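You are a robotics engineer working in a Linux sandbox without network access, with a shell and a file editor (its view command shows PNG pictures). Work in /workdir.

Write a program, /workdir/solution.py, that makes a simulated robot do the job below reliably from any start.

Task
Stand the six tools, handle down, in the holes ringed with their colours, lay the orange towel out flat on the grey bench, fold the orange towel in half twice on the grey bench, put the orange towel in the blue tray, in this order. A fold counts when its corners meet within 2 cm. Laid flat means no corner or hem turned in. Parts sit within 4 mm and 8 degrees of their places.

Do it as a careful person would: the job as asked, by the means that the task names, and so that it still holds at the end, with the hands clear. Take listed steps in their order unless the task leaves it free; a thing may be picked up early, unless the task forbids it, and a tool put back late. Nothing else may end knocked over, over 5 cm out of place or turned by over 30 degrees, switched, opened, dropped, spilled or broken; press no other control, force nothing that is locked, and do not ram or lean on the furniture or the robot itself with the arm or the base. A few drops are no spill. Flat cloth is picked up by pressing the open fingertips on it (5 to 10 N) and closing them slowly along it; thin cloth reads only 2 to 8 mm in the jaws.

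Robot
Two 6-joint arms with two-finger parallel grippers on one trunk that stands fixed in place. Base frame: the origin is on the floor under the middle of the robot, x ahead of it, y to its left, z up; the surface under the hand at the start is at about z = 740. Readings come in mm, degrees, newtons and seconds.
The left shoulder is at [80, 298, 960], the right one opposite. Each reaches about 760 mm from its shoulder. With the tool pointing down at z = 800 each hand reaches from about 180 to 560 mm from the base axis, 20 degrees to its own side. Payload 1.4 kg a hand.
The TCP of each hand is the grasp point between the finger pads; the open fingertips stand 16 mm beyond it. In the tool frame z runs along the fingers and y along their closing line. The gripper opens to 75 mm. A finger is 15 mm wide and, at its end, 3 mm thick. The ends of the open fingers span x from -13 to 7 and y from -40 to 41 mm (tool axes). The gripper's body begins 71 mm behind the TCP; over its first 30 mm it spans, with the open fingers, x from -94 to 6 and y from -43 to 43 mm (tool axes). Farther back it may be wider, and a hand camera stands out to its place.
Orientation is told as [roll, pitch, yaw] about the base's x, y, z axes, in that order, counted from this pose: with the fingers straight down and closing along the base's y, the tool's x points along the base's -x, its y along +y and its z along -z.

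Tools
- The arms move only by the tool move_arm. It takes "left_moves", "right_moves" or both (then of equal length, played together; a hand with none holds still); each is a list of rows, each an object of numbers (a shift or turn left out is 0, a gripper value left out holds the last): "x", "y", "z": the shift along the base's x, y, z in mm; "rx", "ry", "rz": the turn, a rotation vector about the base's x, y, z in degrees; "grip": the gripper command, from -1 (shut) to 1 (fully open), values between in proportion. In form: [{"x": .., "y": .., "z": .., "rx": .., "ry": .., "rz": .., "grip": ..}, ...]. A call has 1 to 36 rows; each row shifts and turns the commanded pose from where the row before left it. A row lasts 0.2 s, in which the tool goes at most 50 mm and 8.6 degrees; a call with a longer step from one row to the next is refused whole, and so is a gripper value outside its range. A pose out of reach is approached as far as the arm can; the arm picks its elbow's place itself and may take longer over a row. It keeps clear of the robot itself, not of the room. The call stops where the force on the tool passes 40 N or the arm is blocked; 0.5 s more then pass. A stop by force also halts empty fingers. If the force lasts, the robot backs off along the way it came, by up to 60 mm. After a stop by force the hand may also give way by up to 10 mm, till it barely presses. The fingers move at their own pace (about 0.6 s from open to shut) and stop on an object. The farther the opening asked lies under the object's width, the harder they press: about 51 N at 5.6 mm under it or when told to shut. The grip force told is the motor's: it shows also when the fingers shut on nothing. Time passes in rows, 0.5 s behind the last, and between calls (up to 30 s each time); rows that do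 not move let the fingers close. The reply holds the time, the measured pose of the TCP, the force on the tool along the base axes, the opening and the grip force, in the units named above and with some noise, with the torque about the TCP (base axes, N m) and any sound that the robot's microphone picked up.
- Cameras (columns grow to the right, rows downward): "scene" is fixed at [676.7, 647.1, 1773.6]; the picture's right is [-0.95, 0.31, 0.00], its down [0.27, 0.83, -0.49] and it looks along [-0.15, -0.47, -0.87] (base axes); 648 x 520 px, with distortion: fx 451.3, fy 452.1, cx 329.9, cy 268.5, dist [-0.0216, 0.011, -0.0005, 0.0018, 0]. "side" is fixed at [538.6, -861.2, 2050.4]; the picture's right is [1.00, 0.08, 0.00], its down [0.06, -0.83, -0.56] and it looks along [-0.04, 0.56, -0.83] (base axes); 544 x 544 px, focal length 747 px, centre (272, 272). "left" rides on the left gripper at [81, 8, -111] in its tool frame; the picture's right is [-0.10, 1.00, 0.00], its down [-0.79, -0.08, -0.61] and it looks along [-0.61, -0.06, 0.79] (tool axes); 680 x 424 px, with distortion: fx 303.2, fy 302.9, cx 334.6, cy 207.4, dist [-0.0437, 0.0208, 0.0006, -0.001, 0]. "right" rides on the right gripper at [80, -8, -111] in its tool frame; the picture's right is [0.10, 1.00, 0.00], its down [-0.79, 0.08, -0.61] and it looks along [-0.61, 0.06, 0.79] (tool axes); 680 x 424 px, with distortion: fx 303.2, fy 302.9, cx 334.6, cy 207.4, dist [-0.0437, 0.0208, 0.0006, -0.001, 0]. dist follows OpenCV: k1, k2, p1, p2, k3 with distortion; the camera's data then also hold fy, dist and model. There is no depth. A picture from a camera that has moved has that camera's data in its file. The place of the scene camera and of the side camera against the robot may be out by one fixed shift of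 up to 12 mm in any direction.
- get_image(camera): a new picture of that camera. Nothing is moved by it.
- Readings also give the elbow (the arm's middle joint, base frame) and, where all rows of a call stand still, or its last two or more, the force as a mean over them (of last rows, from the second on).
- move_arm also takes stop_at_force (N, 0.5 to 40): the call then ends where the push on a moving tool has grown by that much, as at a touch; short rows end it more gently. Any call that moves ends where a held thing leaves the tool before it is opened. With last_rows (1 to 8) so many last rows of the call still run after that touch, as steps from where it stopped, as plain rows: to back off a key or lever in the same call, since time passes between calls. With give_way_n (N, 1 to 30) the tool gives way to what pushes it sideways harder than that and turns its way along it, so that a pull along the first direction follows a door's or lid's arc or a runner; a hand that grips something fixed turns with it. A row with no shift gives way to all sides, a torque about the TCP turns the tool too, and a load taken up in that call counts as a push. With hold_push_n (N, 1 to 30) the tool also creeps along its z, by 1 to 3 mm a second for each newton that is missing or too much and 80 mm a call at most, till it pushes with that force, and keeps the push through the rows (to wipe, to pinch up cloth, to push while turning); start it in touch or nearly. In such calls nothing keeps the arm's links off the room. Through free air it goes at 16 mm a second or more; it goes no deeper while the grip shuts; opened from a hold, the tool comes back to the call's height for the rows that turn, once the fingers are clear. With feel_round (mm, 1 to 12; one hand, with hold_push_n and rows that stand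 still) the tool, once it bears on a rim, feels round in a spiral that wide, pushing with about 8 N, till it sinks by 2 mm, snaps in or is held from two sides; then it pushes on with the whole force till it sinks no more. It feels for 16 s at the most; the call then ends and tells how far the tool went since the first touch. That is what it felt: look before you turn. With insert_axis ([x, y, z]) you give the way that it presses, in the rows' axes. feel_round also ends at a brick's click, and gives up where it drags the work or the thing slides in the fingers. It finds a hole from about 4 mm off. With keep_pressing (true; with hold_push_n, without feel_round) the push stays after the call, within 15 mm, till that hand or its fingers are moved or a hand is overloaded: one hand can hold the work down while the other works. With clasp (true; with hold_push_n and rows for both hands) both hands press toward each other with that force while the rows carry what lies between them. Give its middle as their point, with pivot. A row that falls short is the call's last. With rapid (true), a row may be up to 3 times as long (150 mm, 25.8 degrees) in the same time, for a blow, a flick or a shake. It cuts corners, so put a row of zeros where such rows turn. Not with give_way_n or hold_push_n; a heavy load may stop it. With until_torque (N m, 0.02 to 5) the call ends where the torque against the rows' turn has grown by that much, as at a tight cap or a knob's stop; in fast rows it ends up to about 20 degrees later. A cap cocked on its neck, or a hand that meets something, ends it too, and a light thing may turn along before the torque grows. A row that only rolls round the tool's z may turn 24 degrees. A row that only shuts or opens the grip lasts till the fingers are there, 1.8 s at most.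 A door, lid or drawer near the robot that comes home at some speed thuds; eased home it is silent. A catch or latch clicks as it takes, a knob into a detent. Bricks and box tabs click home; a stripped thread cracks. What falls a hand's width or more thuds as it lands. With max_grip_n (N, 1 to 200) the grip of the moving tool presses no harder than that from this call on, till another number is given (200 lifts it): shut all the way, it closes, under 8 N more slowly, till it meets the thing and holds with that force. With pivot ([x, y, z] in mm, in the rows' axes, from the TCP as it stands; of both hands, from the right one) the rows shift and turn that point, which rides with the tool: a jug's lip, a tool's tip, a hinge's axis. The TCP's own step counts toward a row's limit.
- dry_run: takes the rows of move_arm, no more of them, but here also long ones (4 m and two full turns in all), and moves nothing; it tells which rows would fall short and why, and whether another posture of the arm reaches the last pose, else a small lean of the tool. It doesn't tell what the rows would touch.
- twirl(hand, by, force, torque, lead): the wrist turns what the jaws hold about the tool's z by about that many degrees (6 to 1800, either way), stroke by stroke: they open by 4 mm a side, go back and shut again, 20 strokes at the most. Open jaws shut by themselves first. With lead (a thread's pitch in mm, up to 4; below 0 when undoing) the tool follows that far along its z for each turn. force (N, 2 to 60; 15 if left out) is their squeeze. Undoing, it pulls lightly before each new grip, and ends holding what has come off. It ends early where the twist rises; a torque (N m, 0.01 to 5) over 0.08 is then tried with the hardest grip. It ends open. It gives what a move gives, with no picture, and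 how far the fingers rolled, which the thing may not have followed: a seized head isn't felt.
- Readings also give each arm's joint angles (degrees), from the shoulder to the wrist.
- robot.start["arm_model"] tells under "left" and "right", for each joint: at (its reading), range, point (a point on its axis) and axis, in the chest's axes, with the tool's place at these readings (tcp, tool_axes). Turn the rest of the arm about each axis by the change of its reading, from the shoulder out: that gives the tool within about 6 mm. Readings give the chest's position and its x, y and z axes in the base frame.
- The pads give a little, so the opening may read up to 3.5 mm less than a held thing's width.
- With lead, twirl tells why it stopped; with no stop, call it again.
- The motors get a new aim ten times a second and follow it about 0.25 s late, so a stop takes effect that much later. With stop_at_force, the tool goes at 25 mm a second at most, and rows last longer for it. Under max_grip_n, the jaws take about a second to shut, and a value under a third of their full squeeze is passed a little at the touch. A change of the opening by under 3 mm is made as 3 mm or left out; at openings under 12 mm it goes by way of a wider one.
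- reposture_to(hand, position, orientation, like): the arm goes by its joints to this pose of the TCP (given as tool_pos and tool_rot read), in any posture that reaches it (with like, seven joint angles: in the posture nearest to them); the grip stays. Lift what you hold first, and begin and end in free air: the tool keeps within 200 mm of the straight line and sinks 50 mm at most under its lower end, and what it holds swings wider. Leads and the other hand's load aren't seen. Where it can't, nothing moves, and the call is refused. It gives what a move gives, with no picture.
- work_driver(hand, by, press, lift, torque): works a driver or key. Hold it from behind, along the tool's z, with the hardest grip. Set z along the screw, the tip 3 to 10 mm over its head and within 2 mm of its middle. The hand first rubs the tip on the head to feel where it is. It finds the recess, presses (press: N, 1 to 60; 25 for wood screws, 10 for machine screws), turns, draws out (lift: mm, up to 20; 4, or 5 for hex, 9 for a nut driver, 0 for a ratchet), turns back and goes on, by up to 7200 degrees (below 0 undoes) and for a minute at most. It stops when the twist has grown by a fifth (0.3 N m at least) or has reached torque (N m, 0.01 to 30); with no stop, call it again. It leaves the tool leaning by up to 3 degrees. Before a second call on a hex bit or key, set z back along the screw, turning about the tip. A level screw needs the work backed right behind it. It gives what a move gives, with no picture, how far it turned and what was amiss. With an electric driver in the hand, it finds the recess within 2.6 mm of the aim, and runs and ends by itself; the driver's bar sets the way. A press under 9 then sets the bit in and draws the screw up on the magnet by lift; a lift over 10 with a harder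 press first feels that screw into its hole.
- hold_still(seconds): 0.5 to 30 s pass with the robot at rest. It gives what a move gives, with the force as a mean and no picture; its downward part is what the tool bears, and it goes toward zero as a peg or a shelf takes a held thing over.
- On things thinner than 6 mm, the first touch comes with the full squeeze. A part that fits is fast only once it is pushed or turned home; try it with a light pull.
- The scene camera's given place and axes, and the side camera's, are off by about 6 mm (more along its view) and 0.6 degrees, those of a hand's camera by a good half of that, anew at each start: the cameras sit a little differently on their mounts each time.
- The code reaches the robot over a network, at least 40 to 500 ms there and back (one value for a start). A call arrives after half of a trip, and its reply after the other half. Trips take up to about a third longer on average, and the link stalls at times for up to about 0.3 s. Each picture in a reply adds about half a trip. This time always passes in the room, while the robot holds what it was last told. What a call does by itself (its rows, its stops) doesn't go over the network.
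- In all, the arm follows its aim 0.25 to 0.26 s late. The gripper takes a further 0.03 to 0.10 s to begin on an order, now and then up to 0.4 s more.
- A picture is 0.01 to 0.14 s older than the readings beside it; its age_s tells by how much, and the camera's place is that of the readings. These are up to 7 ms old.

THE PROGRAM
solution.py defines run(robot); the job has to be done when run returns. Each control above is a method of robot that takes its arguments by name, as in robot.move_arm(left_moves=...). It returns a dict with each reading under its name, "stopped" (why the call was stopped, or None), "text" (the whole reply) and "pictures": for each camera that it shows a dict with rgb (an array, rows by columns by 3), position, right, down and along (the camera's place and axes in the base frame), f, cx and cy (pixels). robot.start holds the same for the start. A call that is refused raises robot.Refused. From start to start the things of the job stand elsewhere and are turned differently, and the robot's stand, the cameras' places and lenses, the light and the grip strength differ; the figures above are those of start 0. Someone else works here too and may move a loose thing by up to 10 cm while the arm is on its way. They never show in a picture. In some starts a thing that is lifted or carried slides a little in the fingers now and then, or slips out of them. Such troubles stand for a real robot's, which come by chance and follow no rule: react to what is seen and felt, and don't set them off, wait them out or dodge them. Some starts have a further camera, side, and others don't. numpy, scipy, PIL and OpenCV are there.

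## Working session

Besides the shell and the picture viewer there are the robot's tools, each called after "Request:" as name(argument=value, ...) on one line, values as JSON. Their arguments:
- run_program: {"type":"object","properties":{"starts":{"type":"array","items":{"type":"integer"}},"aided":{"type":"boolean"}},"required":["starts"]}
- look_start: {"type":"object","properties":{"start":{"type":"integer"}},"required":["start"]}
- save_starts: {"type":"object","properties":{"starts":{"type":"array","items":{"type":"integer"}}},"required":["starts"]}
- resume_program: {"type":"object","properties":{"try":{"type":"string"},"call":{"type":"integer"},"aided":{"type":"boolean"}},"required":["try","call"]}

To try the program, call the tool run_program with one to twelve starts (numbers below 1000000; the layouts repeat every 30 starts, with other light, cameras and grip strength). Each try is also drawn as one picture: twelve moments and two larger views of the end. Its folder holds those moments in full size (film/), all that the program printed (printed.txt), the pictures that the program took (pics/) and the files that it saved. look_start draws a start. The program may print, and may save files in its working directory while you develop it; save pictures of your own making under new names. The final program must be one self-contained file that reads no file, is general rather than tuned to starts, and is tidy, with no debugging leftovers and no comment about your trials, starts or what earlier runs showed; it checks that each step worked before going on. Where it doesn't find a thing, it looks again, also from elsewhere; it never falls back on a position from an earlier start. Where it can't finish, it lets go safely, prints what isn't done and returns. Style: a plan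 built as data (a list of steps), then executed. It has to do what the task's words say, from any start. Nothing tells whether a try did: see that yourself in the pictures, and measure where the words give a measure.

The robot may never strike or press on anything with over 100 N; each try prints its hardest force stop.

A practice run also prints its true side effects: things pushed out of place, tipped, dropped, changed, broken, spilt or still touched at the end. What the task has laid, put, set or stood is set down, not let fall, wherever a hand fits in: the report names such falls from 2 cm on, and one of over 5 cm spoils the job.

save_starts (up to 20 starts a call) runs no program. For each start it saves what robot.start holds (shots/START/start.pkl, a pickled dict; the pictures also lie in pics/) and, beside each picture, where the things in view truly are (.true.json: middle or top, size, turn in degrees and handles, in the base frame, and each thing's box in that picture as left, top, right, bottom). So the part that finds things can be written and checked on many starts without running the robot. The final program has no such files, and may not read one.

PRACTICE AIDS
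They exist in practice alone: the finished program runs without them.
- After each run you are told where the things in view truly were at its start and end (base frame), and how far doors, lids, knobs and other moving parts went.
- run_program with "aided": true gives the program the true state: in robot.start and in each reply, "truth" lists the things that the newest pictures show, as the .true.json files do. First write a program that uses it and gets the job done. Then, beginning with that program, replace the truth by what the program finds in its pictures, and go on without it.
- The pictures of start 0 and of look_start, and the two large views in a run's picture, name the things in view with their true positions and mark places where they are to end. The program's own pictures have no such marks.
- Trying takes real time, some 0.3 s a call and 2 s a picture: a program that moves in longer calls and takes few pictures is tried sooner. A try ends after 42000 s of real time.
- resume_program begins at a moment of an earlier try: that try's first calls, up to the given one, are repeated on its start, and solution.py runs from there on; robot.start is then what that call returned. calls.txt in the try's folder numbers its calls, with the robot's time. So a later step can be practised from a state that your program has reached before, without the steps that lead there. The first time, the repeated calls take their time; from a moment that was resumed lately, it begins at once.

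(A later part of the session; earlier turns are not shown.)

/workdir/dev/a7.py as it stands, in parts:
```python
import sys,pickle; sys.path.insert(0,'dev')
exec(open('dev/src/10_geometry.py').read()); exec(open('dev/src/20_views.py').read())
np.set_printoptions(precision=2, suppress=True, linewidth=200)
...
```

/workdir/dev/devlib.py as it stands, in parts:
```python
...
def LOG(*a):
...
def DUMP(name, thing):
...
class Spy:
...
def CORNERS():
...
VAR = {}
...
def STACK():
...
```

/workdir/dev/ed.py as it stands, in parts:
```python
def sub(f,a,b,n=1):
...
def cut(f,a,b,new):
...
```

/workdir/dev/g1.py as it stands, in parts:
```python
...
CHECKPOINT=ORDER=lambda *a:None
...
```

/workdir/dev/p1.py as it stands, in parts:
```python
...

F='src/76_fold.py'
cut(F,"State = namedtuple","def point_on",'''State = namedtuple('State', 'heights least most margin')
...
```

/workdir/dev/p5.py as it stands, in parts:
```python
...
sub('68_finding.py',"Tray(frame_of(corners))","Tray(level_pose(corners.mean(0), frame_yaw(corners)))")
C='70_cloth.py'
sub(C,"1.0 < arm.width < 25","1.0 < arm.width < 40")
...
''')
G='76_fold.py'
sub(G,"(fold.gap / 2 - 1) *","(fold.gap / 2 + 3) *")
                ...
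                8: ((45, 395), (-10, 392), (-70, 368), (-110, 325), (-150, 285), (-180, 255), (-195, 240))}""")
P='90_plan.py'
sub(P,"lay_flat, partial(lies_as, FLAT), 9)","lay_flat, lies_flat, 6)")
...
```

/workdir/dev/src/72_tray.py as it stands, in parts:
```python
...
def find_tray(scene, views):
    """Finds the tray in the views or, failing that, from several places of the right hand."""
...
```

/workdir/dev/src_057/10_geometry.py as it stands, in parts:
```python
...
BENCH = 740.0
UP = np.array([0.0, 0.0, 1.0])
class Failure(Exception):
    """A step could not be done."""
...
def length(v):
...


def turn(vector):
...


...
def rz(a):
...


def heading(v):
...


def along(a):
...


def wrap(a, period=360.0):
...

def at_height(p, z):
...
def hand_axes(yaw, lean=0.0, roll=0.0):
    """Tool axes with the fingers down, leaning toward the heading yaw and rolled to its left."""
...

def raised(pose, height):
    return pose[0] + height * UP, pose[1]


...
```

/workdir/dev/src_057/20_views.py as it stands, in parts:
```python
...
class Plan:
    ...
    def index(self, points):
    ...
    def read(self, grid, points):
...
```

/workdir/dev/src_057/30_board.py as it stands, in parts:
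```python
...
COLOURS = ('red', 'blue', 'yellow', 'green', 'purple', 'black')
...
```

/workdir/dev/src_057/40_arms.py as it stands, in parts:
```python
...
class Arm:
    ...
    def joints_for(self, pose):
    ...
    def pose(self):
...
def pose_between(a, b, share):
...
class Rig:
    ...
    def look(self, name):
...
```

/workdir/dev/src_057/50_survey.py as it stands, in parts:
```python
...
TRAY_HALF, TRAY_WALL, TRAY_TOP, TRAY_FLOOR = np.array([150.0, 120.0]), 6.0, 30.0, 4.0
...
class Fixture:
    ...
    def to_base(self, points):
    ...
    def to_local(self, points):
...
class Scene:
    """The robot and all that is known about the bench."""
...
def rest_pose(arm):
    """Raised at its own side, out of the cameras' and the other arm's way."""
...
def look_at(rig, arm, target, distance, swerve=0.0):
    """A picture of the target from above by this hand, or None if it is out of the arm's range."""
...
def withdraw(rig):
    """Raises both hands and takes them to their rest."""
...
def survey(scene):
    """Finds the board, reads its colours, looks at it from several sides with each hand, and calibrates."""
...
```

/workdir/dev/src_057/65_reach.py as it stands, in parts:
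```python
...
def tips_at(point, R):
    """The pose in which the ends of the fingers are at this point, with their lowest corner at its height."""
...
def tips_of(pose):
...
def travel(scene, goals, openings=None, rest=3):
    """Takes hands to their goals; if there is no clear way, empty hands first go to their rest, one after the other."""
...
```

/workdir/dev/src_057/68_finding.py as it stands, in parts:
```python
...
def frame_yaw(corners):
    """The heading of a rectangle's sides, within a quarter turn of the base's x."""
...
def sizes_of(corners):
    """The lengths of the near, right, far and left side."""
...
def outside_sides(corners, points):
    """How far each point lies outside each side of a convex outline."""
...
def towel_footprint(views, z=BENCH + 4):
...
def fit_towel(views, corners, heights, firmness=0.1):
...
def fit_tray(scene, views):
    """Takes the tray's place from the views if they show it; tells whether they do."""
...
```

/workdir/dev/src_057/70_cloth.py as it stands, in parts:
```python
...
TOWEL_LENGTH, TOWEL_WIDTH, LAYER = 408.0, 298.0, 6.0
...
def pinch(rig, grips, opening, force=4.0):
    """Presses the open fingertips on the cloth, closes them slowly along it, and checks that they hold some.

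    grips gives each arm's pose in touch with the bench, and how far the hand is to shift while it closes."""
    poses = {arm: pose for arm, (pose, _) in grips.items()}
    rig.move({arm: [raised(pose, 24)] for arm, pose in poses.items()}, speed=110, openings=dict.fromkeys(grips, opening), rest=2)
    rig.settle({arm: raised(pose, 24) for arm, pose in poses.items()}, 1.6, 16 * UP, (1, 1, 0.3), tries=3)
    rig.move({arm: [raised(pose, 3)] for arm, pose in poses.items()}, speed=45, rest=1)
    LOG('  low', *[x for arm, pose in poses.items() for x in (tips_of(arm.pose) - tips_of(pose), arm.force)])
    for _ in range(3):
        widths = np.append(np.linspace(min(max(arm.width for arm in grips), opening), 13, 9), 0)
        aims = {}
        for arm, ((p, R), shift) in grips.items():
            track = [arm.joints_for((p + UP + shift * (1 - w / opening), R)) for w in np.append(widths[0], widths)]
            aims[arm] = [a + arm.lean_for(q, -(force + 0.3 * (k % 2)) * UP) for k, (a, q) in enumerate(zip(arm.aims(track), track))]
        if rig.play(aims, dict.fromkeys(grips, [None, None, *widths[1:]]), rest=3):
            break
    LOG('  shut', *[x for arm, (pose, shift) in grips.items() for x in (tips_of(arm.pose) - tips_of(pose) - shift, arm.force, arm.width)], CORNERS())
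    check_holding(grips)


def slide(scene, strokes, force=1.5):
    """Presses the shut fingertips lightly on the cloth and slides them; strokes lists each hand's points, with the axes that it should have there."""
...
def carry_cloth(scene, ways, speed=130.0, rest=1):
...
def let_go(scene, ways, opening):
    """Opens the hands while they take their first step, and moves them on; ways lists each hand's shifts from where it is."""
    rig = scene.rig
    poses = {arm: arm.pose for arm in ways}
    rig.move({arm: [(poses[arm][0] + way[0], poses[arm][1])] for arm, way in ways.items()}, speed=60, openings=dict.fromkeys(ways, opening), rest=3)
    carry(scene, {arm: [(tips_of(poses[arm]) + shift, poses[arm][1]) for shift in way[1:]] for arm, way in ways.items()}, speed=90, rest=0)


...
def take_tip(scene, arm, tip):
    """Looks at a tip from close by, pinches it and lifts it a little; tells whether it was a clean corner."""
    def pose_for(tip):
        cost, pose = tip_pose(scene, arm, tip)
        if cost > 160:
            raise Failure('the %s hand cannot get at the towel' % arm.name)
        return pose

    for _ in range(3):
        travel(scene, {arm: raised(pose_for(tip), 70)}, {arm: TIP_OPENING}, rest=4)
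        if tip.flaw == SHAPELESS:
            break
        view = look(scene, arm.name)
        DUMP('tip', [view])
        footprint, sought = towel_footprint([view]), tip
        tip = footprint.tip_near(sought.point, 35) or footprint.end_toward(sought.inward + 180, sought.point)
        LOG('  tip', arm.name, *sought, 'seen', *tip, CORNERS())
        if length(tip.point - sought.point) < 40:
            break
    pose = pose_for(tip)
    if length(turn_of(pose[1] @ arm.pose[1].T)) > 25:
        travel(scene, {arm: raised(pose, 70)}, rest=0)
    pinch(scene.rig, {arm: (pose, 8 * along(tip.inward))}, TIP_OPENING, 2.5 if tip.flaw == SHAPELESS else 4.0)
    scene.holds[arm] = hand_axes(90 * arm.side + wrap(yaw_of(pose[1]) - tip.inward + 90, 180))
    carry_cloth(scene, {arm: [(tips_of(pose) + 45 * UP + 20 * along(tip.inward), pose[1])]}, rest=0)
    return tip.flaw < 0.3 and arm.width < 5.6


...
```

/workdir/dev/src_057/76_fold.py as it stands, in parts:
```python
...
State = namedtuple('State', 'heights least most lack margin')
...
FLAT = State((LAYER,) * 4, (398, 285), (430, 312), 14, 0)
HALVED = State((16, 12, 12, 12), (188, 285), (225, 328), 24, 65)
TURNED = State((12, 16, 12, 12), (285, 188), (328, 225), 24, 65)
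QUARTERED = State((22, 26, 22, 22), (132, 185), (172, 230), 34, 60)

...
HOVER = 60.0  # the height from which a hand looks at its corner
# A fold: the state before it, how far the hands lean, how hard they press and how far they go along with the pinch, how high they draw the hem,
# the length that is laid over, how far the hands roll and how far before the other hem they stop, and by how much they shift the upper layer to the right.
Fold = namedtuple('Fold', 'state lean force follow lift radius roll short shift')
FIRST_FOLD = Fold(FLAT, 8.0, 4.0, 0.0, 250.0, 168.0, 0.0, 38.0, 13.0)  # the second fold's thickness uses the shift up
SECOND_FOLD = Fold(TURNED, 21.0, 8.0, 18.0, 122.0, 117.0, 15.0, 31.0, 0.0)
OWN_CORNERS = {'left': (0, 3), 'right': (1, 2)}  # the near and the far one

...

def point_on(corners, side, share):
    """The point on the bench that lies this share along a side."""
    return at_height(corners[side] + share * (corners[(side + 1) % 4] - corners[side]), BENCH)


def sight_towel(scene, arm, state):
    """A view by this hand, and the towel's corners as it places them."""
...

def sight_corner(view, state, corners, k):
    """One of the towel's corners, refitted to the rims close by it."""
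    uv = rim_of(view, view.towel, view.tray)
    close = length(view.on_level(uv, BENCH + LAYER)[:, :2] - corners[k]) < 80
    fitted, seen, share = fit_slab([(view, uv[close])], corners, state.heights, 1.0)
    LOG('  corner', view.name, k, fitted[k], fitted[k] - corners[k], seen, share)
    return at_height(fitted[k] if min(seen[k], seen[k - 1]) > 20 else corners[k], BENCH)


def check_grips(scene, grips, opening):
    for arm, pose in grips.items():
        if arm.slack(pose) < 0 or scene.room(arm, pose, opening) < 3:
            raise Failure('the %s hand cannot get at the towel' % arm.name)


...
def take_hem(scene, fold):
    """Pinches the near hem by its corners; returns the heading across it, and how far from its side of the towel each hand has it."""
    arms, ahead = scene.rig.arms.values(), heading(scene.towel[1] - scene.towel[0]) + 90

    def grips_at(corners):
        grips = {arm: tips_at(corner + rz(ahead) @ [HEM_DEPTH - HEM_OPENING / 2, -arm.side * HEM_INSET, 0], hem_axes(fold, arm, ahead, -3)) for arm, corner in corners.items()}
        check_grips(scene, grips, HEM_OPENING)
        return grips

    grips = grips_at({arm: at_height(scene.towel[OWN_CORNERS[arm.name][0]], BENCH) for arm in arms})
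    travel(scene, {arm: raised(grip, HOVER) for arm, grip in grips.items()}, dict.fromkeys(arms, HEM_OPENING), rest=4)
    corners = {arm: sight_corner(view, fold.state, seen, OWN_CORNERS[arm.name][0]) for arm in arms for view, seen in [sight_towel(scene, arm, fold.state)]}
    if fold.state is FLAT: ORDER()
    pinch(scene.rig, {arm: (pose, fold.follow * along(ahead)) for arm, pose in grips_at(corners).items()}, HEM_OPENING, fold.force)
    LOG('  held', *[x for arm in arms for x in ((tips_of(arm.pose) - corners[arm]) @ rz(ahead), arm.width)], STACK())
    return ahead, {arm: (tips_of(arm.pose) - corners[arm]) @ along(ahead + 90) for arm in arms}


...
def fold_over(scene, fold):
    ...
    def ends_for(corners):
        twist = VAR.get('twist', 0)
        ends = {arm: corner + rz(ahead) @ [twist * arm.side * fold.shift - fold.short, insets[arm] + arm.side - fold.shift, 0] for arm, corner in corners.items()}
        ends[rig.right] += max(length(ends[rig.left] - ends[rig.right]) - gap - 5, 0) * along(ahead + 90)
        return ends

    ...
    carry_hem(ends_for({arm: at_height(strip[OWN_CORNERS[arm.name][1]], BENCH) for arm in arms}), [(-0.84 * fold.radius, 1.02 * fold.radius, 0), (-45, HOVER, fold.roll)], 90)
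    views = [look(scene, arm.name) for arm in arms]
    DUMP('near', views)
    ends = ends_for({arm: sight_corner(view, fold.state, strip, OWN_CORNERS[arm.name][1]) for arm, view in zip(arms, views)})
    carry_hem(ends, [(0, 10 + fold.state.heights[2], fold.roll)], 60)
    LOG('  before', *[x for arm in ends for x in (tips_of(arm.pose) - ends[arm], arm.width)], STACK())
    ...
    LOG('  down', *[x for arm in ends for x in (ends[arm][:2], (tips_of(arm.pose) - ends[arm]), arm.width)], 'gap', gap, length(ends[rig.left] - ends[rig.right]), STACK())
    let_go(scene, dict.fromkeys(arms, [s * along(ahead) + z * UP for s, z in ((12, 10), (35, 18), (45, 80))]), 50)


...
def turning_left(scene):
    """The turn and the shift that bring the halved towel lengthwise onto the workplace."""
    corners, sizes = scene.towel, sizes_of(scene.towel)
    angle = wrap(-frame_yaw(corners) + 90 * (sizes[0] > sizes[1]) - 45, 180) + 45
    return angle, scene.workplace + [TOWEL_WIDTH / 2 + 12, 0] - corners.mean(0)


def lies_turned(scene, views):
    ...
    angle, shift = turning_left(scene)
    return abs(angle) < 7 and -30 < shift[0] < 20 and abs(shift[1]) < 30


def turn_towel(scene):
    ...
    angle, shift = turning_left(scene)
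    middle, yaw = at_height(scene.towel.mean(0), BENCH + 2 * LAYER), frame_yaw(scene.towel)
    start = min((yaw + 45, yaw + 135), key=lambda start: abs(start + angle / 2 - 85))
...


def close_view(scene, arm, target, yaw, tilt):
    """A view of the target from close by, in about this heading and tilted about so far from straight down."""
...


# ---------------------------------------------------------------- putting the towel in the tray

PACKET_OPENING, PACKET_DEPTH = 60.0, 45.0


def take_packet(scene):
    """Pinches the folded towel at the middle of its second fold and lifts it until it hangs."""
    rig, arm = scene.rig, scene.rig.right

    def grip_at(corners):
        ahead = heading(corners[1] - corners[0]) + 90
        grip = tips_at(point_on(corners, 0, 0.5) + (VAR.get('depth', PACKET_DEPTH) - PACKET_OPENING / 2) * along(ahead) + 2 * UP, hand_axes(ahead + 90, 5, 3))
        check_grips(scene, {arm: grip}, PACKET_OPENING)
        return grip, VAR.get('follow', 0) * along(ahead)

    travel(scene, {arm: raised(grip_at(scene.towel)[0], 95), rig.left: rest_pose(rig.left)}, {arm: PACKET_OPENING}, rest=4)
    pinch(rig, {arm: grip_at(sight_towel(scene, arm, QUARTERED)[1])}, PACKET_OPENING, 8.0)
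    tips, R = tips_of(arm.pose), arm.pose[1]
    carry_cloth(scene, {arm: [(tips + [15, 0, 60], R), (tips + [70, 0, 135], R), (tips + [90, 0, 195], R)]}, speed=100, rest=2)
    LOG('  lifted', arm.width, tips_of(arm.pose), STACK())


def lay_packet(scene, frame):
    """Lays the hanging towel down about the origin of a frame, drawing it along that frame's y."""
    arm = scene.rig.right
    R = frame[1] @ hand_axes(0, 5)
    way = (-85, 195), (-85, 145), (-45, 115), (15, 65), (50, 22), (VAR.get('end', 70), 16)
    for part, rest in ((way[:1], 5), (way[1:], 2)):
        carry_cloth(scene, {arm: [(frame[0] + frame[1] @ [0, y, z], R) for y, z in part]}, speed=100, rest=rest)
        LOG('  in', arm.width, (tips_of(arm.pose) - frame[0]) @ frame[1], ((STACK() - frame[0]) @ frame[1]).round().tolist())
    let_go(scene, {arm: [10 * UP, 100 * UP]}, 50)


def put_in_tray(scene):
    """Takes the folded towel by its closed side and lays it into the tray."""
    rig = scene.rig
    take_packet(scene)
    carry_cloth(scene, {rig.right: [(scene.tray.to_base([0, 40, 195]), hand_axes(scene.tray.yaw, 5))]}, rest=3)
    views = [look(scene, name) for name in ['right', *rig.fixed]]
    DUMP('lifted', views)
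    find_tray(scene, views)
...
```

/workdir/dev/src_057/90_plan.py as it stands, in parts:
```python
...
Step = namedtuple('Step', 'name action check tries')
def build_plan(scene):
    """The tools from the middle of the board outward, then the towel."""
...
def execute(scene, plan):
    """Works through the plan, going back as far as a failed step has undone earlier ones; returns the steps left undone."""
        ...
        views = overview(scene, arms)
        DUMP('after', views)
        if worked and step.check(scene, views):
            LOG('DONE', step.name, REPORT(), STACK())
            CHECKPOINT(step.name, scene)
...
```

View /workdir/dev/m1.png

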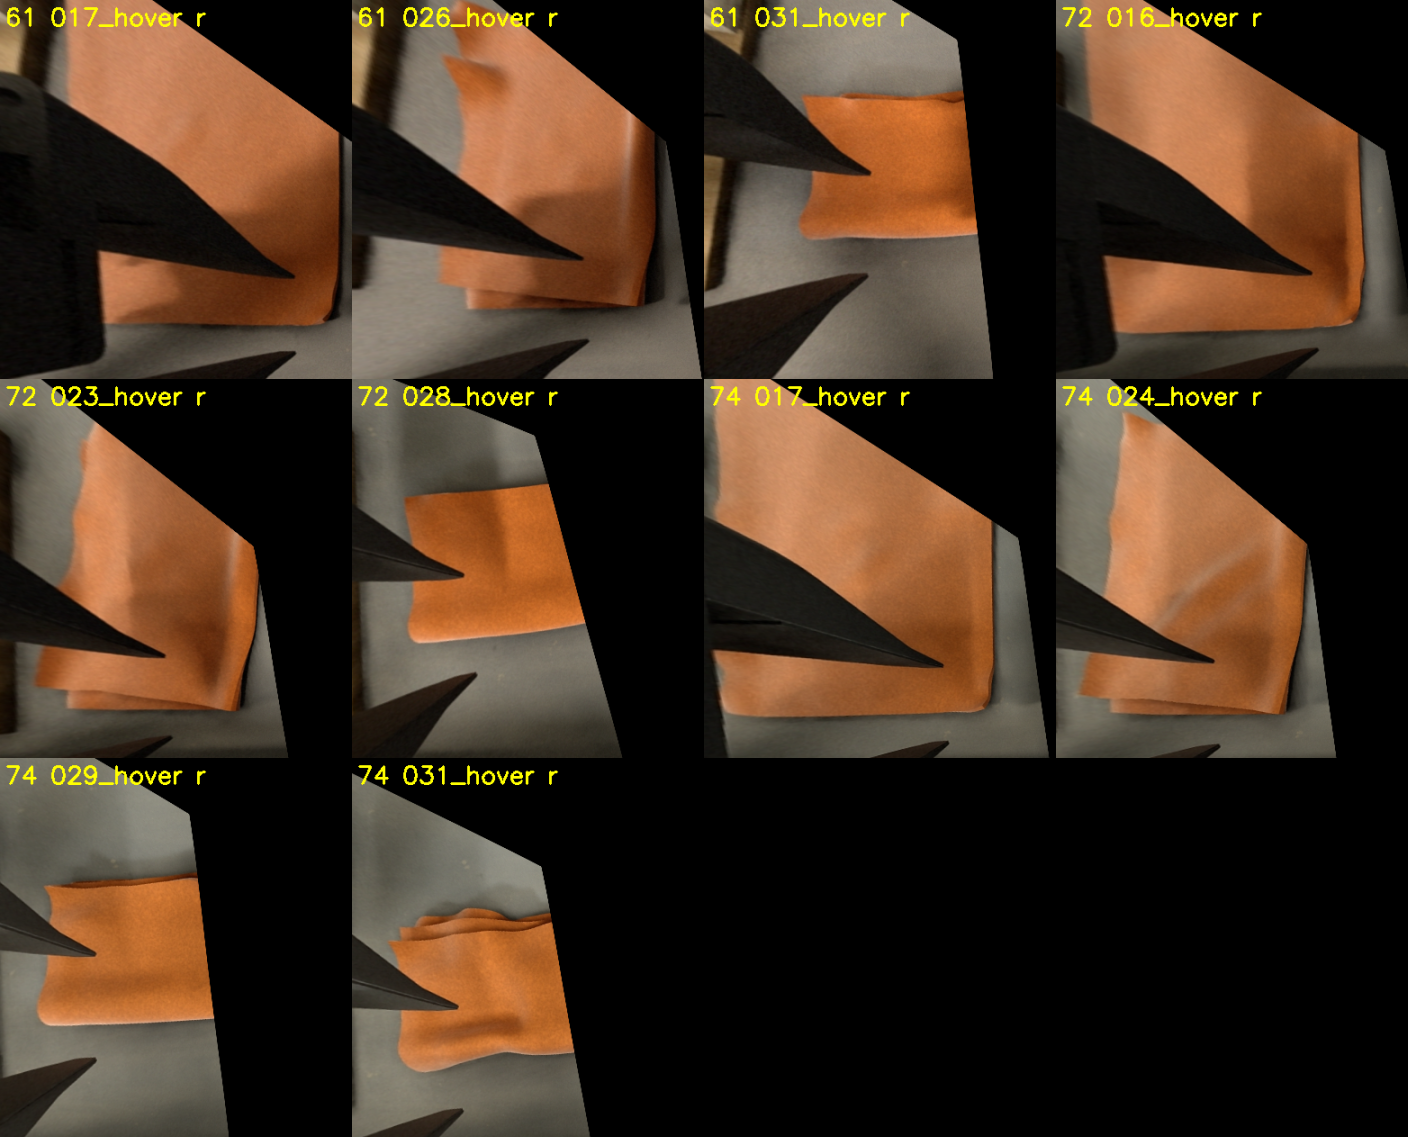

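```bash
cd /workdir/dev; grep -h "sight" ../runs/057_start{61,68,72,73,74}/log.txt | cut -c1-150 | head -30; cat > /tmp/e.py <<'EOF'
from ed import *
sub('10_geometry.py', '''def raised(pose, height):
    return pose[0] + height * UP, pose[1]
''', '''def shifted(pose, shift):
    return pose[0] + shift, pose[1]


def raised(pose, height):
    return shifted(pose, height * UP)
''')
f='70_cloth.py'
sub(f, "grips gives each arm's pose in touch with the bench, and how far the hand is to shift while it closes.", "grips gives each arm's poses in touch with the bench, as it begins to close and as it ends.")
sub(f, '''        for arm, ((p, R), shift) in grips.items():
            track = [arm.joints_for((p + UP + shift * (1 - w / opening), R)) for w in np.append(widths[0], widths)]
''', '''        for arm, grip in grips.items():
            track = [arm.joints_for(raised(pose_between(*grip, 1 - w / opening), 1)) for w in np.append(widths[0], widths)]
''')
sub(f, "for arm, (pose, shift) in grips.items() for x in (tips_of(arm.pose) - tips_of(pose) - shift,", "for arm, (_, pose) in grips.items() for x in (tips_of(arm.pose) - tips_of(pose),")
sub(f, "{arm: (pose, 8 * along(tip.inward))}", "{arm: (pose, shifted(pose, 8 * along(tip.inward)))}")
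sub(f, "[(poses[arm][0] + way[0], poses[arm][1])]", "[shifted(poses[arm], way[0])]")
f='76_fold.py'
sub(f, "TURNED = State((12, 16, 12, 12)", "TURNED = State((12, 12, 12, 16)")
sub(f, "QUARTERED = State((22, 26, 22, 22)", "QUARTERED = State((24, 22, 22, 26)")
cut(f, "# A fold: the state before it", "OWN_CORNERS", '''# A fold: the state before it, how far the hands lean, how hard they press and how far they go along with the pinch, how high they draw the hem,
# the length that is laid over, how far the hands roll, how far they may part, how far before the other hem they stop, and how far to its left.
Fold = namedtuple('Fold', 'state lean force follow lift radius roll stretch short shift')
FIRST_FOLD = Fold(FLAT, 8.0, 4.0, 0.0, 250.0, 168.0, 0.0, 25.0, 38.0, 14.0)  # the second fold's thickness uses the shift up
SECOND_FOLD = Fold(TURNED, 21.0, 8.0, 18.0, 122.0, 117.0, 15.0, 8.0, 30.0, 0.0)
''')
cut(f, "def point_on", "def sight_corner", "")
sub(f, '''def check_grips(''', '''def sight_towel(scene, arm, state, k):
    """The towel's corners as this hand sees them from above one of them."""
    view = look(scene, arm.name)
    DUMP('hover', [view])
    corners, seen, share = fit_towel([view], scene.towel, state.heights, 0.15)
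    LOG('  sight', arm.name, (corners - scene.towel).round().tolist(), seen, share)
    if share < 0.55 or min(seen[k], seen[k - 1]) < 30 or length(corners - scene.towel).min() > 22:
        raise Failure('the towel has moved')
    return sight_corner(view, state, corners, k), frame_yaw(corners)


def check_grips(''')
sub(f, '"""The towel\'s corners as this hand sees them from above one of them."""', '"""One of the towel\'s corners and the heading of its sides, as the hand above that corner sees them."""')
sub(f, "{arm: sight_corner(view, fold.state, seen, OWN_CORNERS[arm.name][0]) for arm in arms for view, seen in [sight_towel(scene, arm, fold.state)]}",
 "{arm: sight_towel(scene, arm, fold.state, OWN_CORNERS[arm.name][0])[0] for arm in arms}")
sub(f, "{arm: (pose, fold.follow * along(ahead)) for", "{arm: (pose, shifted(pose, fold.follow * along(ahead))) for")
cut(f, "        twist = VAR", "        return ends", '''        ends = {arm: corner + rz(ahead) @ [-fold.short, insets[arm] + arm.side + fold.shift, 0] for arm, corner in corners.items()}
        ends[rig.left] -= max(length(ends[rig.left] - ends[rig.right]) - gap - fold.stretch, 0) * along(ahead + 90)
''')
sub(f, "((12, 10), (35, 18), (45, 80))", "((12, 6), (52, 2 + fold.state.heights[2]), (58, 80))")
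sub(f, "angle = wrap(-frame_yaw(corners) + 90 * (sizes[0] > sizes[1]) - 45, 180) + 45", "angle = wrap(-frame_yaw(corners) + 90 * (sizes[0] > sizes[1]) + 45, 180) - 45")
sub(f, "abs(angle) < 7 and", "abs(angle) < 10 and")
cut(f, "    middle, yaw = at_height(scene.towel.mean(0), BENCH + 2", "def close_view", '''    middle, radius = at_height(scene.towel.mean(0), BENCH + 2 * LAYER), VAR['turn'][0]
    start, angle = VAR['turn'][1] - angle, 1.05 * angle
    LOG('  TURN', angle, shift, start, STACK())
    slide(scene, {arm: [(middle + s * at_height(shift, 0) + arm.side * (radius + s * abs(angle) / 30) * along(start + s * angle), hand_axes(start + s * angle - 85))
                        for s in np.linspace(0, 1, 2 + int(abs(angle) / 18))] for arm in scene.rig.arms.values()})


''')
s=open('src/76_fold.py').read()
s=s[:s.index('def close_view')].rstrip('\n')+'''


# ---------------------------------------------------------------- putting the towel in the tray
# The folded towel is carried by the corner at which its own four corners lie, so that these cannot part.

PACKET_OPENING, PACKET_DEPTH = 70.0, 60.0


def packet_axes(inward, roll):
    """The right hand's axes across the folded towel's corner, rolled so that the outer finger stands lower."""
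    return turn(-roll * along(inward + 90)) @ hand_axes(inward - 90, 6)


def take_packet(scene):
    """Pinches the folded towel by its open corner, with the outer finger on the bench, and lifts it until it hangs."""
    rig, arm = scene.rig, scene.rig.right

    def grip_at(corner, yaw):
        inward, rolls = yaw + 135, VAR['rolls']
        point = corner + (PACKET_DEPTH - PACKET_OPENING / 2) * along(inward)
        grip = tips_at(point + PACKET_OPENING / 2 * np.sin(np.radians(rolls[0])) * UP, packet_axes(inward, rolls[0])), tips_at(point + 18 * along(inward), packet_axes(inward, rolls[1]))
        check_grips(scene, {arm: raised(grip[0], 4)}, PACKET_OPENING)
        return grip

    travel(scene, {arm: raised(grip_at(at_height(scene.towel[2], BENCH), frame_yaw(scene.towel))[0], 80), rig.left: rest_pose(rig.left)}, {arm: PACKET_OPENING}, rest=4)
    corner, yaw = sight_towel(scene, arm, QUARTERED, 2)
    pinch(rig, {arm: grip_at(corner, yaw)}, PACKET_OPENING, VAR['force'])
    tips, inward = tips_of(arm.pose), yaw + 135
    LOG('  HELD', arm.width, (tips - corner) @ rz(inward), ((STACK() - tips) @ rz(inward)).round().tolist())
    carry_cloth(scene, {arm: [(tips + s * along(inward) + z * UP, packet_axes(inward, 12)) for s, z in ((10, 60), (60, 150), (110, 255))]}, speed=100, rest=2)
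    LOG('  HUNG', arm.width, ((STACK() - tips_of(arm.pose)) @ rz(inward)).round().tolist())


def lay_packet(scene, end, inward):
    """Lays the hanging towel down, drawing it away from the inward heading until the hand is at the end point."""
    arm = scene.rig.right
    way = (190, 255, 12), (180, 200, 12), (120, 150, 12), (50, 80, 15), (10, 35, 20), (0, 14, 20)
    for part, rest in ((way[:1], 5), (way[1:], 2)):
        carry_cloth(scene, {arm: [(end + s * along(inward) + z * UP, packet_axes(inward, roll)) for s, z, roll in part]}, speed=100, rest=rest)
        LOG('  IN', arm.width, (tips_of(arm.pose) - end) @ rz(inward), ((STACK() - end) @ rz(inward)).round().tolist())
    let_go(scene, {arm: [s * along(inward) + z * UP for s, z in ((-10, 10), (-50, 22), (-56, 90))]}, 50)


def put_in_tray(scene):
    """Lays the folded towel lengthwise into the tray, which is looked at anew while the towel hangs beside it."""
    rig = scene.rig
    take_packet(scene)
    views = [look(scene, name) for name in rig.fixed]
    DUMP('lifted', views)
    fit_tray(scene, views)
    lay_packet(scene, scene.tray.to_base([-76, -49, TRAY_FLOOR]), scene.tray.yaw + 45)


def lies_in_tray(scene, views):
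    """Whether the towel lies within the tray's walls and has kept its shape, as seen from above."""
    find_tray(scene, views[1:3])
    look_at(scene.rig, scene.rig.right, scene.tray.pose[0], 400)
    views = [look(scene, 'right')]
    DUMP('intray', views)
    fit_tray(scene, views)
    footprint = towel_footprint(views, BENCH + 22)
    box = footprint.box()
    if box is None:
        return False
    beyond, sizes = np.percentile(outside_sides(scene.tray.corners, footprint.cells).max(1), 99.5), np.sort(sizes_of(box)[:2])
    LOG('  in tray', footprint.area, sizes, footprint.area / sizes.prod(), beyond, scene.tray.to_local(at_height(box.mean(0), BENCH)), frame_yaw(box) - scene.tray.yaw, scene.tray.pose[0], scene.tray.yaw, CORNERS())
    return beyond < 2 and (sizes > QUARTERED.least).all() and (sizes < np.add(QUARTERED.most, 12)).all() and footprint.area > 0.78 * sizes.prod()
'''
open('src/76_fold.py','w').write(s)
EOF
PYTHONPATH=. python3 /tmp/e.py; cat g1.py; sed -n 110,290p src/50_survey.py
```

```text
  51.2 #27   sight scene 252 0.93
  51.2 #27   sight side 283 0.99
  51.2 #27   sight left 277 0.99
  51.2 #27   sight right 200 0.92
  51.2 #27   sight right 226 0.91
  51.2 #27   sight right 234 0.89
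  51.2 #27   sight right 198 0.86
  51.2 #27   sight right 207 0.93
  51.2 #27   sight right 209 0.86
  51.2 #27   sight left 256 0.96
  51.2 #27   sight left 200 0.96
  51.2 #27   sight left 199 0.96
  51.2 #27   sight left 222 0.9
  51.2 #27   sight left 211 0.9
 326.8 #157   sight left [[1.0, 8.0], [-2.0, -14.0], [-1.0, 4.0], [-0.0, -12.0]] [320. 248.   0. 224.] 0.95
 326.8 #158   sight right [[-1.0, -6.0], [1.0, 11.0], [-0.0, 6.0], [-7.0, 10.0]] [256. 200.  16.  72.] 0.92
 444.2 #219   sight left [[-0.0, -4.0], [-2.0, -5.0], [4.0, -4.0], [-11.0, 5.0]] [240. 216. 104. 224.] 0.93
 444.2 #220   sight right [[1.0, -14.0], [-0.0, 19.0], [-8.0, 2.0], [15.0, 9.0]] [200. 200.  56. 192.] 0.72
 484.6 #243   sight right [[0.0, 16.0], [1.0, 14.0], [-4.0, 11.0], [2.0, 10.0]] [200.   0. 176.  72.] 0.94
  47.8 #27   sight scene 234 0.86
  47.8 #27   sight side 274 0.97
  47.8 #27   sight left 262 1.0
  47.8 #27   sight right 196 0.89
  47.8 #27   sight right 205 0.83
  47.8 #27   sight right 217 0.86
  47.8 #27   sight right 173 0.79
  47.8 #27   sight right 188 0.87
  47.8 #27   sight right 135 0.66
  47.8 #27   sight left 259 0.98
  47.8 #27   sight left 197 0.97
# offline dry run with a drawn world
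exec(open('/workdir/dev/f1.py').read().split("if __name__")[0])
CHECKPOINT=ORDER=lambda *a:None
def dry(s,verbose):
    global LOG
    sc,d=scene_of(s); fake(sc); rig=sc.rig; tr=d['blue tray']; W=dict(tray=Tray(level_pose(tr.get('centre',tr.get('top')),tr['yaw']+90)))
    for a in rig.arms.values(): a.q=a.joints_for(rest_pose(a)); a.aim=a.q.copy()
    A=np.array(d['orange towel']['own_corners'][2][:2]); c=np.array(d['orange towel']['centre'][:2])
    W['towel']=np.array([A,A+130*along(85)[:2],c+[0,110],c+[-90,20],c+[-50,-70],A+130*along(172)[:2]]);W['h']=6
    pics=rig.robot.start['pictures']
    def look_(n):
        v=View(n,dict(pics[n]),rig.fixed[n] if n in rig.fixed else rig.arms[n].camera()); im=np.full_like(v.rgb,100)
        g=v.on_level(np.stack(np.meshgrid(np.arange(im.shape[1]),np.arange(im.shape[0])),-1)+.5,BENCH); g1=v.on_level(np.stack(np.meshgrid(np.arange(im.shape[1]),np.arange(im.shape[0])),-1)+.5,BENCH+30)
        plan=Plan((0,-700),(1000,600),1.0)
        for poly,h,col in ((W['tray'].corners,30,(30,70,130)),(W['towel'],W['h'],(170,85,35))):
            m=plan.fill(poly)
            for k in (0,.5,1): im[plan.read(m,g+(g1-g)*k*h/30)>.5]=col
        v.rgb=im
        if n in rig.arms: rig.arms[n].hide_gripper(v)
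        return v
    rig.look=look_
    G=globals(); saved={}
    def hook(name,after=None,before=None):
        f=saved[name]=G[name]
        def g(*a,**k):
            before and before(); r=f(*a,**k); after and after(); return r
        G[name]=g
    o=lambda *p:sc.workplace+np.array(p,float)
    def tr_(): h=o(25,-170);u=along(40)[:2];v=along(130)[:2];e=h+350*u; W['towel']=np.array([e,e-70*u+70*v,h+60*u+50*v,h+60*u-50*v,e-70*u-70*v])
    def st(t,h=6): return lambda:W.update(towel=t(),h=h)
    hook('trail',before=tr_); hook('shift_tray',after=lambda:W.update(tray=Tray(sc.tray.pose)))
    hook('trade_corner',before=st(lambda:np.array([o(20,200),o(20,-200),o(240,-85),o(180,-25),o(200,57)])-[0,sc.workplace[1]]))
    hook('lay_near',after=st(lambda:rectangle(o(203,-12),2,(162,145))))
    hook('lay_far',after=st(lambda:rectangle(o(193,-13),-4,(190,148)))); hook('smooth',after=st(lambda:rectangle(o(203,3),2,(204,148))))
    def apex(): W['towel']=rectangle(o(150,2),1,(60,149)) if W['h']==6 else rectangle(o(150,0),-2,(58,102))
    hook('take_hem',after=apex)
    hook('fold_over',after=lambda:W.update(towel=rectangle(o(106,-4),-2,(102,154)),h=12) if W['h']==6 else W.update(towel=rectangle(o(133,0),-2,(77,102)),h=22))
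    hook('turn_towel',after=st(lambda:rectangle(o(160,0),-2,(154,102)),12))
    hook('put_in_tray',after=st(lambda:rectangle(sc.tray.pose[0],0,(102,77)),22))
    saved['stretch']=G['stretch']; G['stretch']=lambda scene:(saved['stretch'](scene),450)[1]
    saved['TOWEL']=G['TOWEL']; G['TOWEL']=lambda:np.array([[900,900,0.]]*4)
    lines=[]; LOG=lambda *a:lines.append(' '.join(str(round(float(x),2) if isinstance(x,(float,np.floating)) else x) for x in a))
    t=time.time(); VAR.update(until=1,rng=np.random.default_rng(0))
    try: left=execute(sc,[Step('', lambda s: 0, None, 1)] + [s._replace(tries=1) for s in build_plan(sc)[6:]])
    finally:
        G.update(saved)
        if verbose: print('\n'.join(l[:330] for l in lines))
    import re
    worst=[(int(m[2]),int(m[3]),k) for k,l in enumerate(lines) if 'carry' in l or 'stages' in l for m in re.findall(r'(-?\d+)/(-?\d+)/(-?\d+)/(-?\d+)',l)]
    print(s,'left',[x.name for x in left][:1],[l[:80] for l in lines if 'TROUBLE' in l],'slack',min(worst),'room',min(w[1:] for w in worst),'travel',min((float(l.split()[-1]),k) for k,l in enumerate(lines) if 'travel' in l),round(time.time()-t))
for s in sys.argv[2:]: dry(int(s),int(sys.argv[1]))
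        return rectangle(self.pose[0], self.yaw, TRAY_HALF)

    def gap(self, points):
        points = self.to_local(points)
        wall = abs(box_gap(points[:, :2], 0, TRAY_HALF - TRAY_WALL / 2)) - TRAY_WALL / 2
        return np.maximum(wall, points[:, 2] - TRAY_TOP)


class Scene:
    """The robot and all that is known about the bench."""

    def __init__(self, robot):
        self.rig = Rig(robot)
        self.board = self.stand = self.tray = None
        self.workplace = np.array([260.0, 0.0])  # the middle of the flat towel's near hem
        self.tray_moved = np.zeros(3)  # the shift and turn that the robot has given the tray
        self.towel = None  # its corners, while it lies flat or folded
        self.pickups = 0  # how often it was taken up as a heap
        self.holds = {}  # for each hand with cloth, its axes while the cloth runs from it along the base's x

    def gap(self, points, but=None):
        """How far each point is from the rigid things on the bench."""
        return np.min([self.board.gap(points, but)] + [thing.gap(points) for thing in (self.stand, self.tray) if thing and thing is not but], axis=0)

    def clearance(self, points, but=None):
        """The least distance of these points from the bench and the rigid things on it."""
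        return min(points[:, 2].min() - BENCH, self.gap(points, but).min())

    def room(self, arm, pose, opening, other=None, but=None):
        """The least distance of an arm from the things, the robot and the other arm; the fingertips may touch the bench."""
        centres, radii = body_of(arm.side, pose, opening)
        gaps = np.minimum(self.gap(centres, but), box_gap(centres, *PLATFORM))
        behind_tips = (centres - pose[0]) @ pose[1][:, 2] < -20
        room = min((gaps - radii).min(), centres[behind_tips, 2].min() - BENCH)
        if other is not None:
            others, sizes = body_of(-arm.side, other, 45)
            apart = cdist(centres, others) - radii[:, None] - sizes
            room = min(room, apart.min() - 6, apart[1:4].min() - 20, apart[:, 1:4].min() - 20)
        return room


# ---------------------------------------------------------------- finding the board and calibrating on it

def viewing_pose(arm, target, distance, yaw, roll=0.0):
    """A hand pose that shows the target in the free upper half of the picture, as nearly from above as the arm allows."""
    for lean in range(0, 70, 4):
        R = hand_axes(yaw, lean, roll)
        pose = target - distance * R @ unit([-0.43, 0, 0.9]) - R @ arm.mount()[0], R
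        if arm.slack(pose) > 6 and pose[0][0] > 200 and pose[0][2] > BENCH + 120:
            return pose
    return None


def sight_board(view, board, stand):
    """The camera's pose against the untouched board from this picture alone, with its information matrix, or None."""
    marks = {c: np.array([end + s * axis for s in np.linspace(8, HANDLE_LENGTH - 8, 8)] + [stand.hole(c) + 10 * along(a) for a in range(0, 360, 60)])
             for c, (end, axis) in board.lying.items() if c != 'black'}
    pose = align_colours(view, chain(undo(board.pose), view.pose), marks)
    for spread, reaches in (((10.0, 1.5), (8, 5, 3) if view.name in SIDES else (4, 3)), ((30.0, 4.0), (3, 2))):
        pose, information, agree, share = fit_camera(view, pose, np.repeat(spread, 3), lambda eye: np.hstack([board.edges(eye), stand.edges(eye)]), reaches)
    LOG('  sight', view.name, agree, share)
    return (pose, information) if agree > 70 and share > 0.7 else None


def calibrate(rig, place, sightings, fingertips):
    """Fits the board's place, the arms' errors and the fixed cameras to all sightings of the board at once."""
    names = list(rig.arms) + list(rig.fixed)
    spreads = [ARM_ERROR_SPREAD if name in rig.arms else np.repeat([6.0, 0.5], 3) for name in names]
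    cuts = np.cumsum([3] + [len(s) for s in spreads])[:-1]
    floor = np.diag(np.repeat([0.7, 0.15], 3) ** 2)
    weights = [np.linalg.cholesky(np.linalg.inv(3 * np.linalg.inv(information) + floor)).T for _, _, information in sightings]

    def misfit(x):
        place, *errors = np.split(x, cuts)
        errors, trial = dict(zip(names, errors)), undo(level_pose(place, place[2]))
        out = [x[3:] / np.concatenate(spreads)]
        for (view, seen, _), weight in zip(sightings, weights):
            e = errors[view.name]
            if view.name in rig.arms:
                arm = rig.arms[view.name]
                pose = chain(trial, arm.camera(forward(arm.side, arm.true_joints(*view.joints, e)), e))
            else:
                pose = chain(trial, nudged(view.pose, e))
            out.append(weight @ np.append(pose[0] - seen[0], turn_of(pose[1] @ seen[1].T)))
        for view, tips in fingertips:
            out.append((view.project(FINGERTIPS, rig.arms[view.name].mount(errors[view.name])) - tips).ravel() / 0.8)
        return np.concatenate(out)

    solved = least_squares(misfit, np.append(place, np.zeros(sum(map(len, spreads)))), loss='soft_l1', f_scale=2.0, max_nfev=25)
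    misses = length(solved.fun[len(solved.x) - 3:][:6 * len(sightings)].reshape(-1, 6))
    if misses.max() > 8 and len(sightings) > 6:
        return calibrate(rig, place, [s for s, miss in zip(sightings, misses) if miss < misses.max()], fingertips)
    place, *errors = np.split(solved.x, cuts)
    return level_pose(place, place[2]), dict(zip(names, errors)), solved.fun


def rest_pose(arm):
    """Raised at its own side, out of the cameras' and the other arm's way."""
    return np.array([260.0, 400.0 * arm.side, 1020.0]), hand_axes(25 * arm.side, 20)


def look_at(rig, arm, target, distance, swerve=0.0):
    """A picture of the target from above by this hand, or None if it is out of the arm's range."""
    pose = viewing_pose(arm, target, distance, heading(target - arm_base(arm.side)) + swerve)
    if pose is None:
        return None
    rig.move({arm: [raised(arm.pose, max(pose[0][2] - arm.pose[0][2], 0)), (at_height(pose[0], max(pose[0][2], BENCH + 215)), pose[1])]}, straight=False, rest=4)
    return rig.look(arm.name)


def withdraw(rig):
    """Raises both hands and takes them to their rest."""
    rig.move({arm: [raised(arm.pose, max(BENCH + 215 - arm.pose[0][2], 0))] for arm in rig.arms.values()}, rest=0)
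    rig.move({arm: [rest_pose(arm)] for arm in rig.arms.values()}, straight=False, rest=3)


# Looks at the board by each hand: the place along it, the distance, the hand's heading and its roll.
SURVEY_SHOTS = {'left': ((-20, 330, 0, 0), (20, 260, -45, 10), (60, 250, 30, -12), (-60, 260, 85, 0), (10, 250, 70, -25), (0, 280, 110, 15)),
                'right': ((-20, 430, 55, 0), (30, 380, 25, 20), (0, 380, 95, -10), (-30, 420, 75, 15), (0, 400, 45, -15), (20, 330, 65, 5))}


def locate_board(rig):
    """The rough frame of the board, from the fixed cameras and, if need be, from several places of the left hand."""
    views = [rig.look(name) for name in list(rig.fixed) + ['left']]
    for xy in ((430, 280), (430, 80), (560, 400), None):
        place, yaw, score = max((search_board(view) for view in views), key=lambda found: found[2])
        if score > 0.45 or xy is None and score > 0.3:
            return level_pose(place, yaw), views
        views += [view for view in [xy and look_at(rig, rig.left, at_height(xy, BENCH), 400)] if view]
    raise Failure('the tool board is not in view')


def survey(scene):
    """Finds the board, reads its colours, looks at it from several sides with each hand, and calibrates."""
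    rig = scene.rig
    rig.move({arm: [rest_pose(arm)] for arm in rig.arms.values()}, straight=False, openings=dict.fromkeys(rig.arms.values(), FULL_OPENING), rest=3)
    for attempt in range(3):
        frame, views = locate_board(rig)
        for arm in (rig.right, rig.left):
            for x, distance, yaw, roll in SURVEY_SHOTS[arm.name]:
                pose = viewing_pose(arm, frame[0] + frame[1] @ [x, 0, NOTCH_Z], distance - 25 * attempt, yaw + 7 * attempt, roll)
                if pose is not None:
                    rig.move({arm: [pose]}, straight=False, rest=4)
                    views.append(rig.look(arm.name))
            if arm is rig.right:
                rig.move({arm: [rest_pose(arm)]}, straight=False)
        if learn_from(scene, views) or attempt == 2 and scene.board:
            return
        withdraw(rig)
    raise Failure('the tool board cannot be made out')


def learn_from(scene, views):
    """Reads the colours' order and calibrates; tells whether each hand saw the board often enough."""
    rig = scene.rig
    found = [(view, *search_board(view)) for view in views if view.name == 'left']
    place = np.median([(*xy, yaw) for _, xy, yaw, _ in found], axis=0)
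    amounts = sum(score * (length(xy - place[:2]) < 25) * read_colours(view, xy, yaw) for view, xy, yaw, score in found)
    board, stand = Board(level_pose(place, place[2]), assign_colours(amounts[:, :6])), Stand(None, assign_colours(amounts[:, 6:]))
    sightings = [(view, *seen) for view in views for seen in [sight_board(view, board, stand)] if seen]
    counts = [sum(view.name == name for view, _, _ in sightings) for name in SIDES]
    if counts[0] < 2:
        return False
    fingertips = []
    for arm in rig.arms.values():
        own = [view for view in views if view.name == arm.name]
        tips = find_fingertips(own) if len(own) > 3 else None
        if tips is not None and length(tips - own[0].project(FINGERTIPS, arm.given_mount)).max() < 30:
            fingertips.append((own[0], tips))
    board.pose, errors, fun = calibrate(rig, place, sightings, fingertips)
    stand.pose, scene.board, scene.stand = board.pose, board, stand
    for name, error in errors.items():
        if name in rig.arms:
            rig.arms[name].errors = error
        else:
            rig.fixed[name] = nudged(rig.fixed[name], error)
    LOG('survey', len(views), ''.join(v.name[0] for v, _, _ in sightings), len(fingertips), board.pose[0], board.yaw, 'cost', (fun ** 2).sum(), len(fun), errors)
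    return min(counts) >= 3
```

```bash
cd /workdir/dev; cat > /tmp/e.py <<'EOF'
from ed import *
f='76_fold.py'
sub(f, "((10, 60), (60, 150), (110, 255))", "((10, 60), (60, 150), (110, HANG_HEIGHT))")
sub(f, "PACKET_OPENING, PACKET_DEPTH = 70.0, 60.0\n", '''PACKET_OPENING, PACKET_DEPTH, HANG_HEIGHT = 70.0, 60.0, 272.0
# The way by which it is laid down: the distance from where the hand ends, the height, and the hand's roll.
LANDING = (190, HANG_HEIGHT, 12), (180, 200, 12), (120, 150, 12), (50, 80, 15), (10, 35, 20), (0, 14, 20)
''')
cut(f, "def lay_packet", "def lies_in_tray", '''def lay_packet(scene, frame, way, rest):
    """Takes the hanging towel along a part of the way by which it comes to lie lengthwise about the origin of a frame."""
    arm, end, inward = scene.rig.right, frame[0] + frame[1] @ [-76, -49, TRAY_FLOOR], heading(frame[1][:, 0]) + 45
    carry_cloth(scene, {arm: [(end + s * along(inward) + z * UP, packet_axes(inward, roll)) for s, z, roll in way]}, speed=100, rest=rest)
    LOG('  IN', arm.width, (tips_of(arm.pose) - end) @ rz(inward), ((STACK() - end) @ rz(inward)).round().tolist())
    return inward


def put_in_tray(scene):
    """Lays the folded towel into the tray, which is looked at anew while the towel hangs over it."""
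    rig = scene.rig
    take_packet(scene)
    lay_packet(scene, scene.tray.pose, LANDING[:1], 4)
    views = [look(scene, name) for name in ['right', *rig.fixed]]
    DUMP('lifted', views)
    fit_tray(scene, views)
    inward = lay_packet(scene, scene.tray.pose, LANDING, 2)
    let_go(scene, {rig.right: [s * along(inward) + z * UP for s, z in ((-10, 10), (-50, 22), (-56, 90))]}, 50)


''')
sub('90_plan.py', "        DUMP('after', views)\n", "        DUMP('after', views)\n        fit_tray(scene, views[1:3])\n")
sub('./g1.py', "VAR.update(until=1,", "VAR.update(turn=(120,33),rolls=(14,30),force=7,until=1,")
EOF
PYTHONPATH=. python3 /tmp/e.py; cat > t9.py <<'EOF'
def carries(scene):
    rig = scene.rig; r = VAR['rng']; arms = [rig.left, rig.right]
    def draw():
        VAR.update(rolls=[(16, 16), (14, 30)][r.integers(2)], force=int(r.choice([6, 9])))
        LOG('CARRY', VAR['rolls'], VAR['force'], STACK())
    draw(); put_in_tray(scene)
def run(robot):
    robot = Spy(robot)
    scene = Scene(robot); rig = scene.rig
    survey(scene)
    scene.stand.filled = set(COLOURS); scene.board.lying = {}
    withdraw(rig)
    CHECKPOINT('surveyed', scene)
    r = np.random.default_rng(int(abs(robot.start['left_tool_pos'][0] * 10 + robot.start['right_tool_pos'][1] * 1000)))
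    VAR.update(until=520, rng=r, turn=[(120, 33), (120, 33), (100, 42)][r.integers(3)])
    LOG(VAR)
    plan = build_plan(scene)[6:]
    plan[4] = plan[4]._replace(action=carries)
    left = execute(scene, [Step('', lambda s: 0, None, 1)] + plan)
    LOG('LEFT', [s.name for s in left])
EOF
cd ..; dev/build.sh dev/t9.py; cd dev; (python3 g1.py 0 0 2 4 5 14 > /tmp/a.txt 2>&1 &) ; python3 g1.py 0 15 18 7 19 > /tmp/b.txt 2>&1; sleep 40; cat /tmp/a.txt /tmp/b.txt
```

```text
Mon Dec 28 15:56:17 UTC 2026
0 left [] [] slack (6, 58, 57) room (8, 186) travel (25.81, 150) 31
2 left [] [] slack (6, 60, 48) room (8, 179) travel (12.66, 161) 29
4 left [] [] slack (6, 59, 160) room (8, 179) travel (25.33, 143) 29
5 left [] [] slack (6, 179, 24) room (9, 57) travel (3.37, 100) 33
14 left [] [] slack (6, 167, 27) room (8, 88) travel (10.87, 161) 29
15 left [] [] slack (6, 30, 45) room (8, 179) travel (10.8, 161) 28
18 left [] [] slack (7, 58, 55) room (8, 186) travel (22.5, 100) 32
7 left [] [] slack (6, 77, 55) room (8, 186) travel (19.34, 96) 32
19 left [] [] slack (6, 112, 83) room (8, 186) travel (24.55, 150) 32
```

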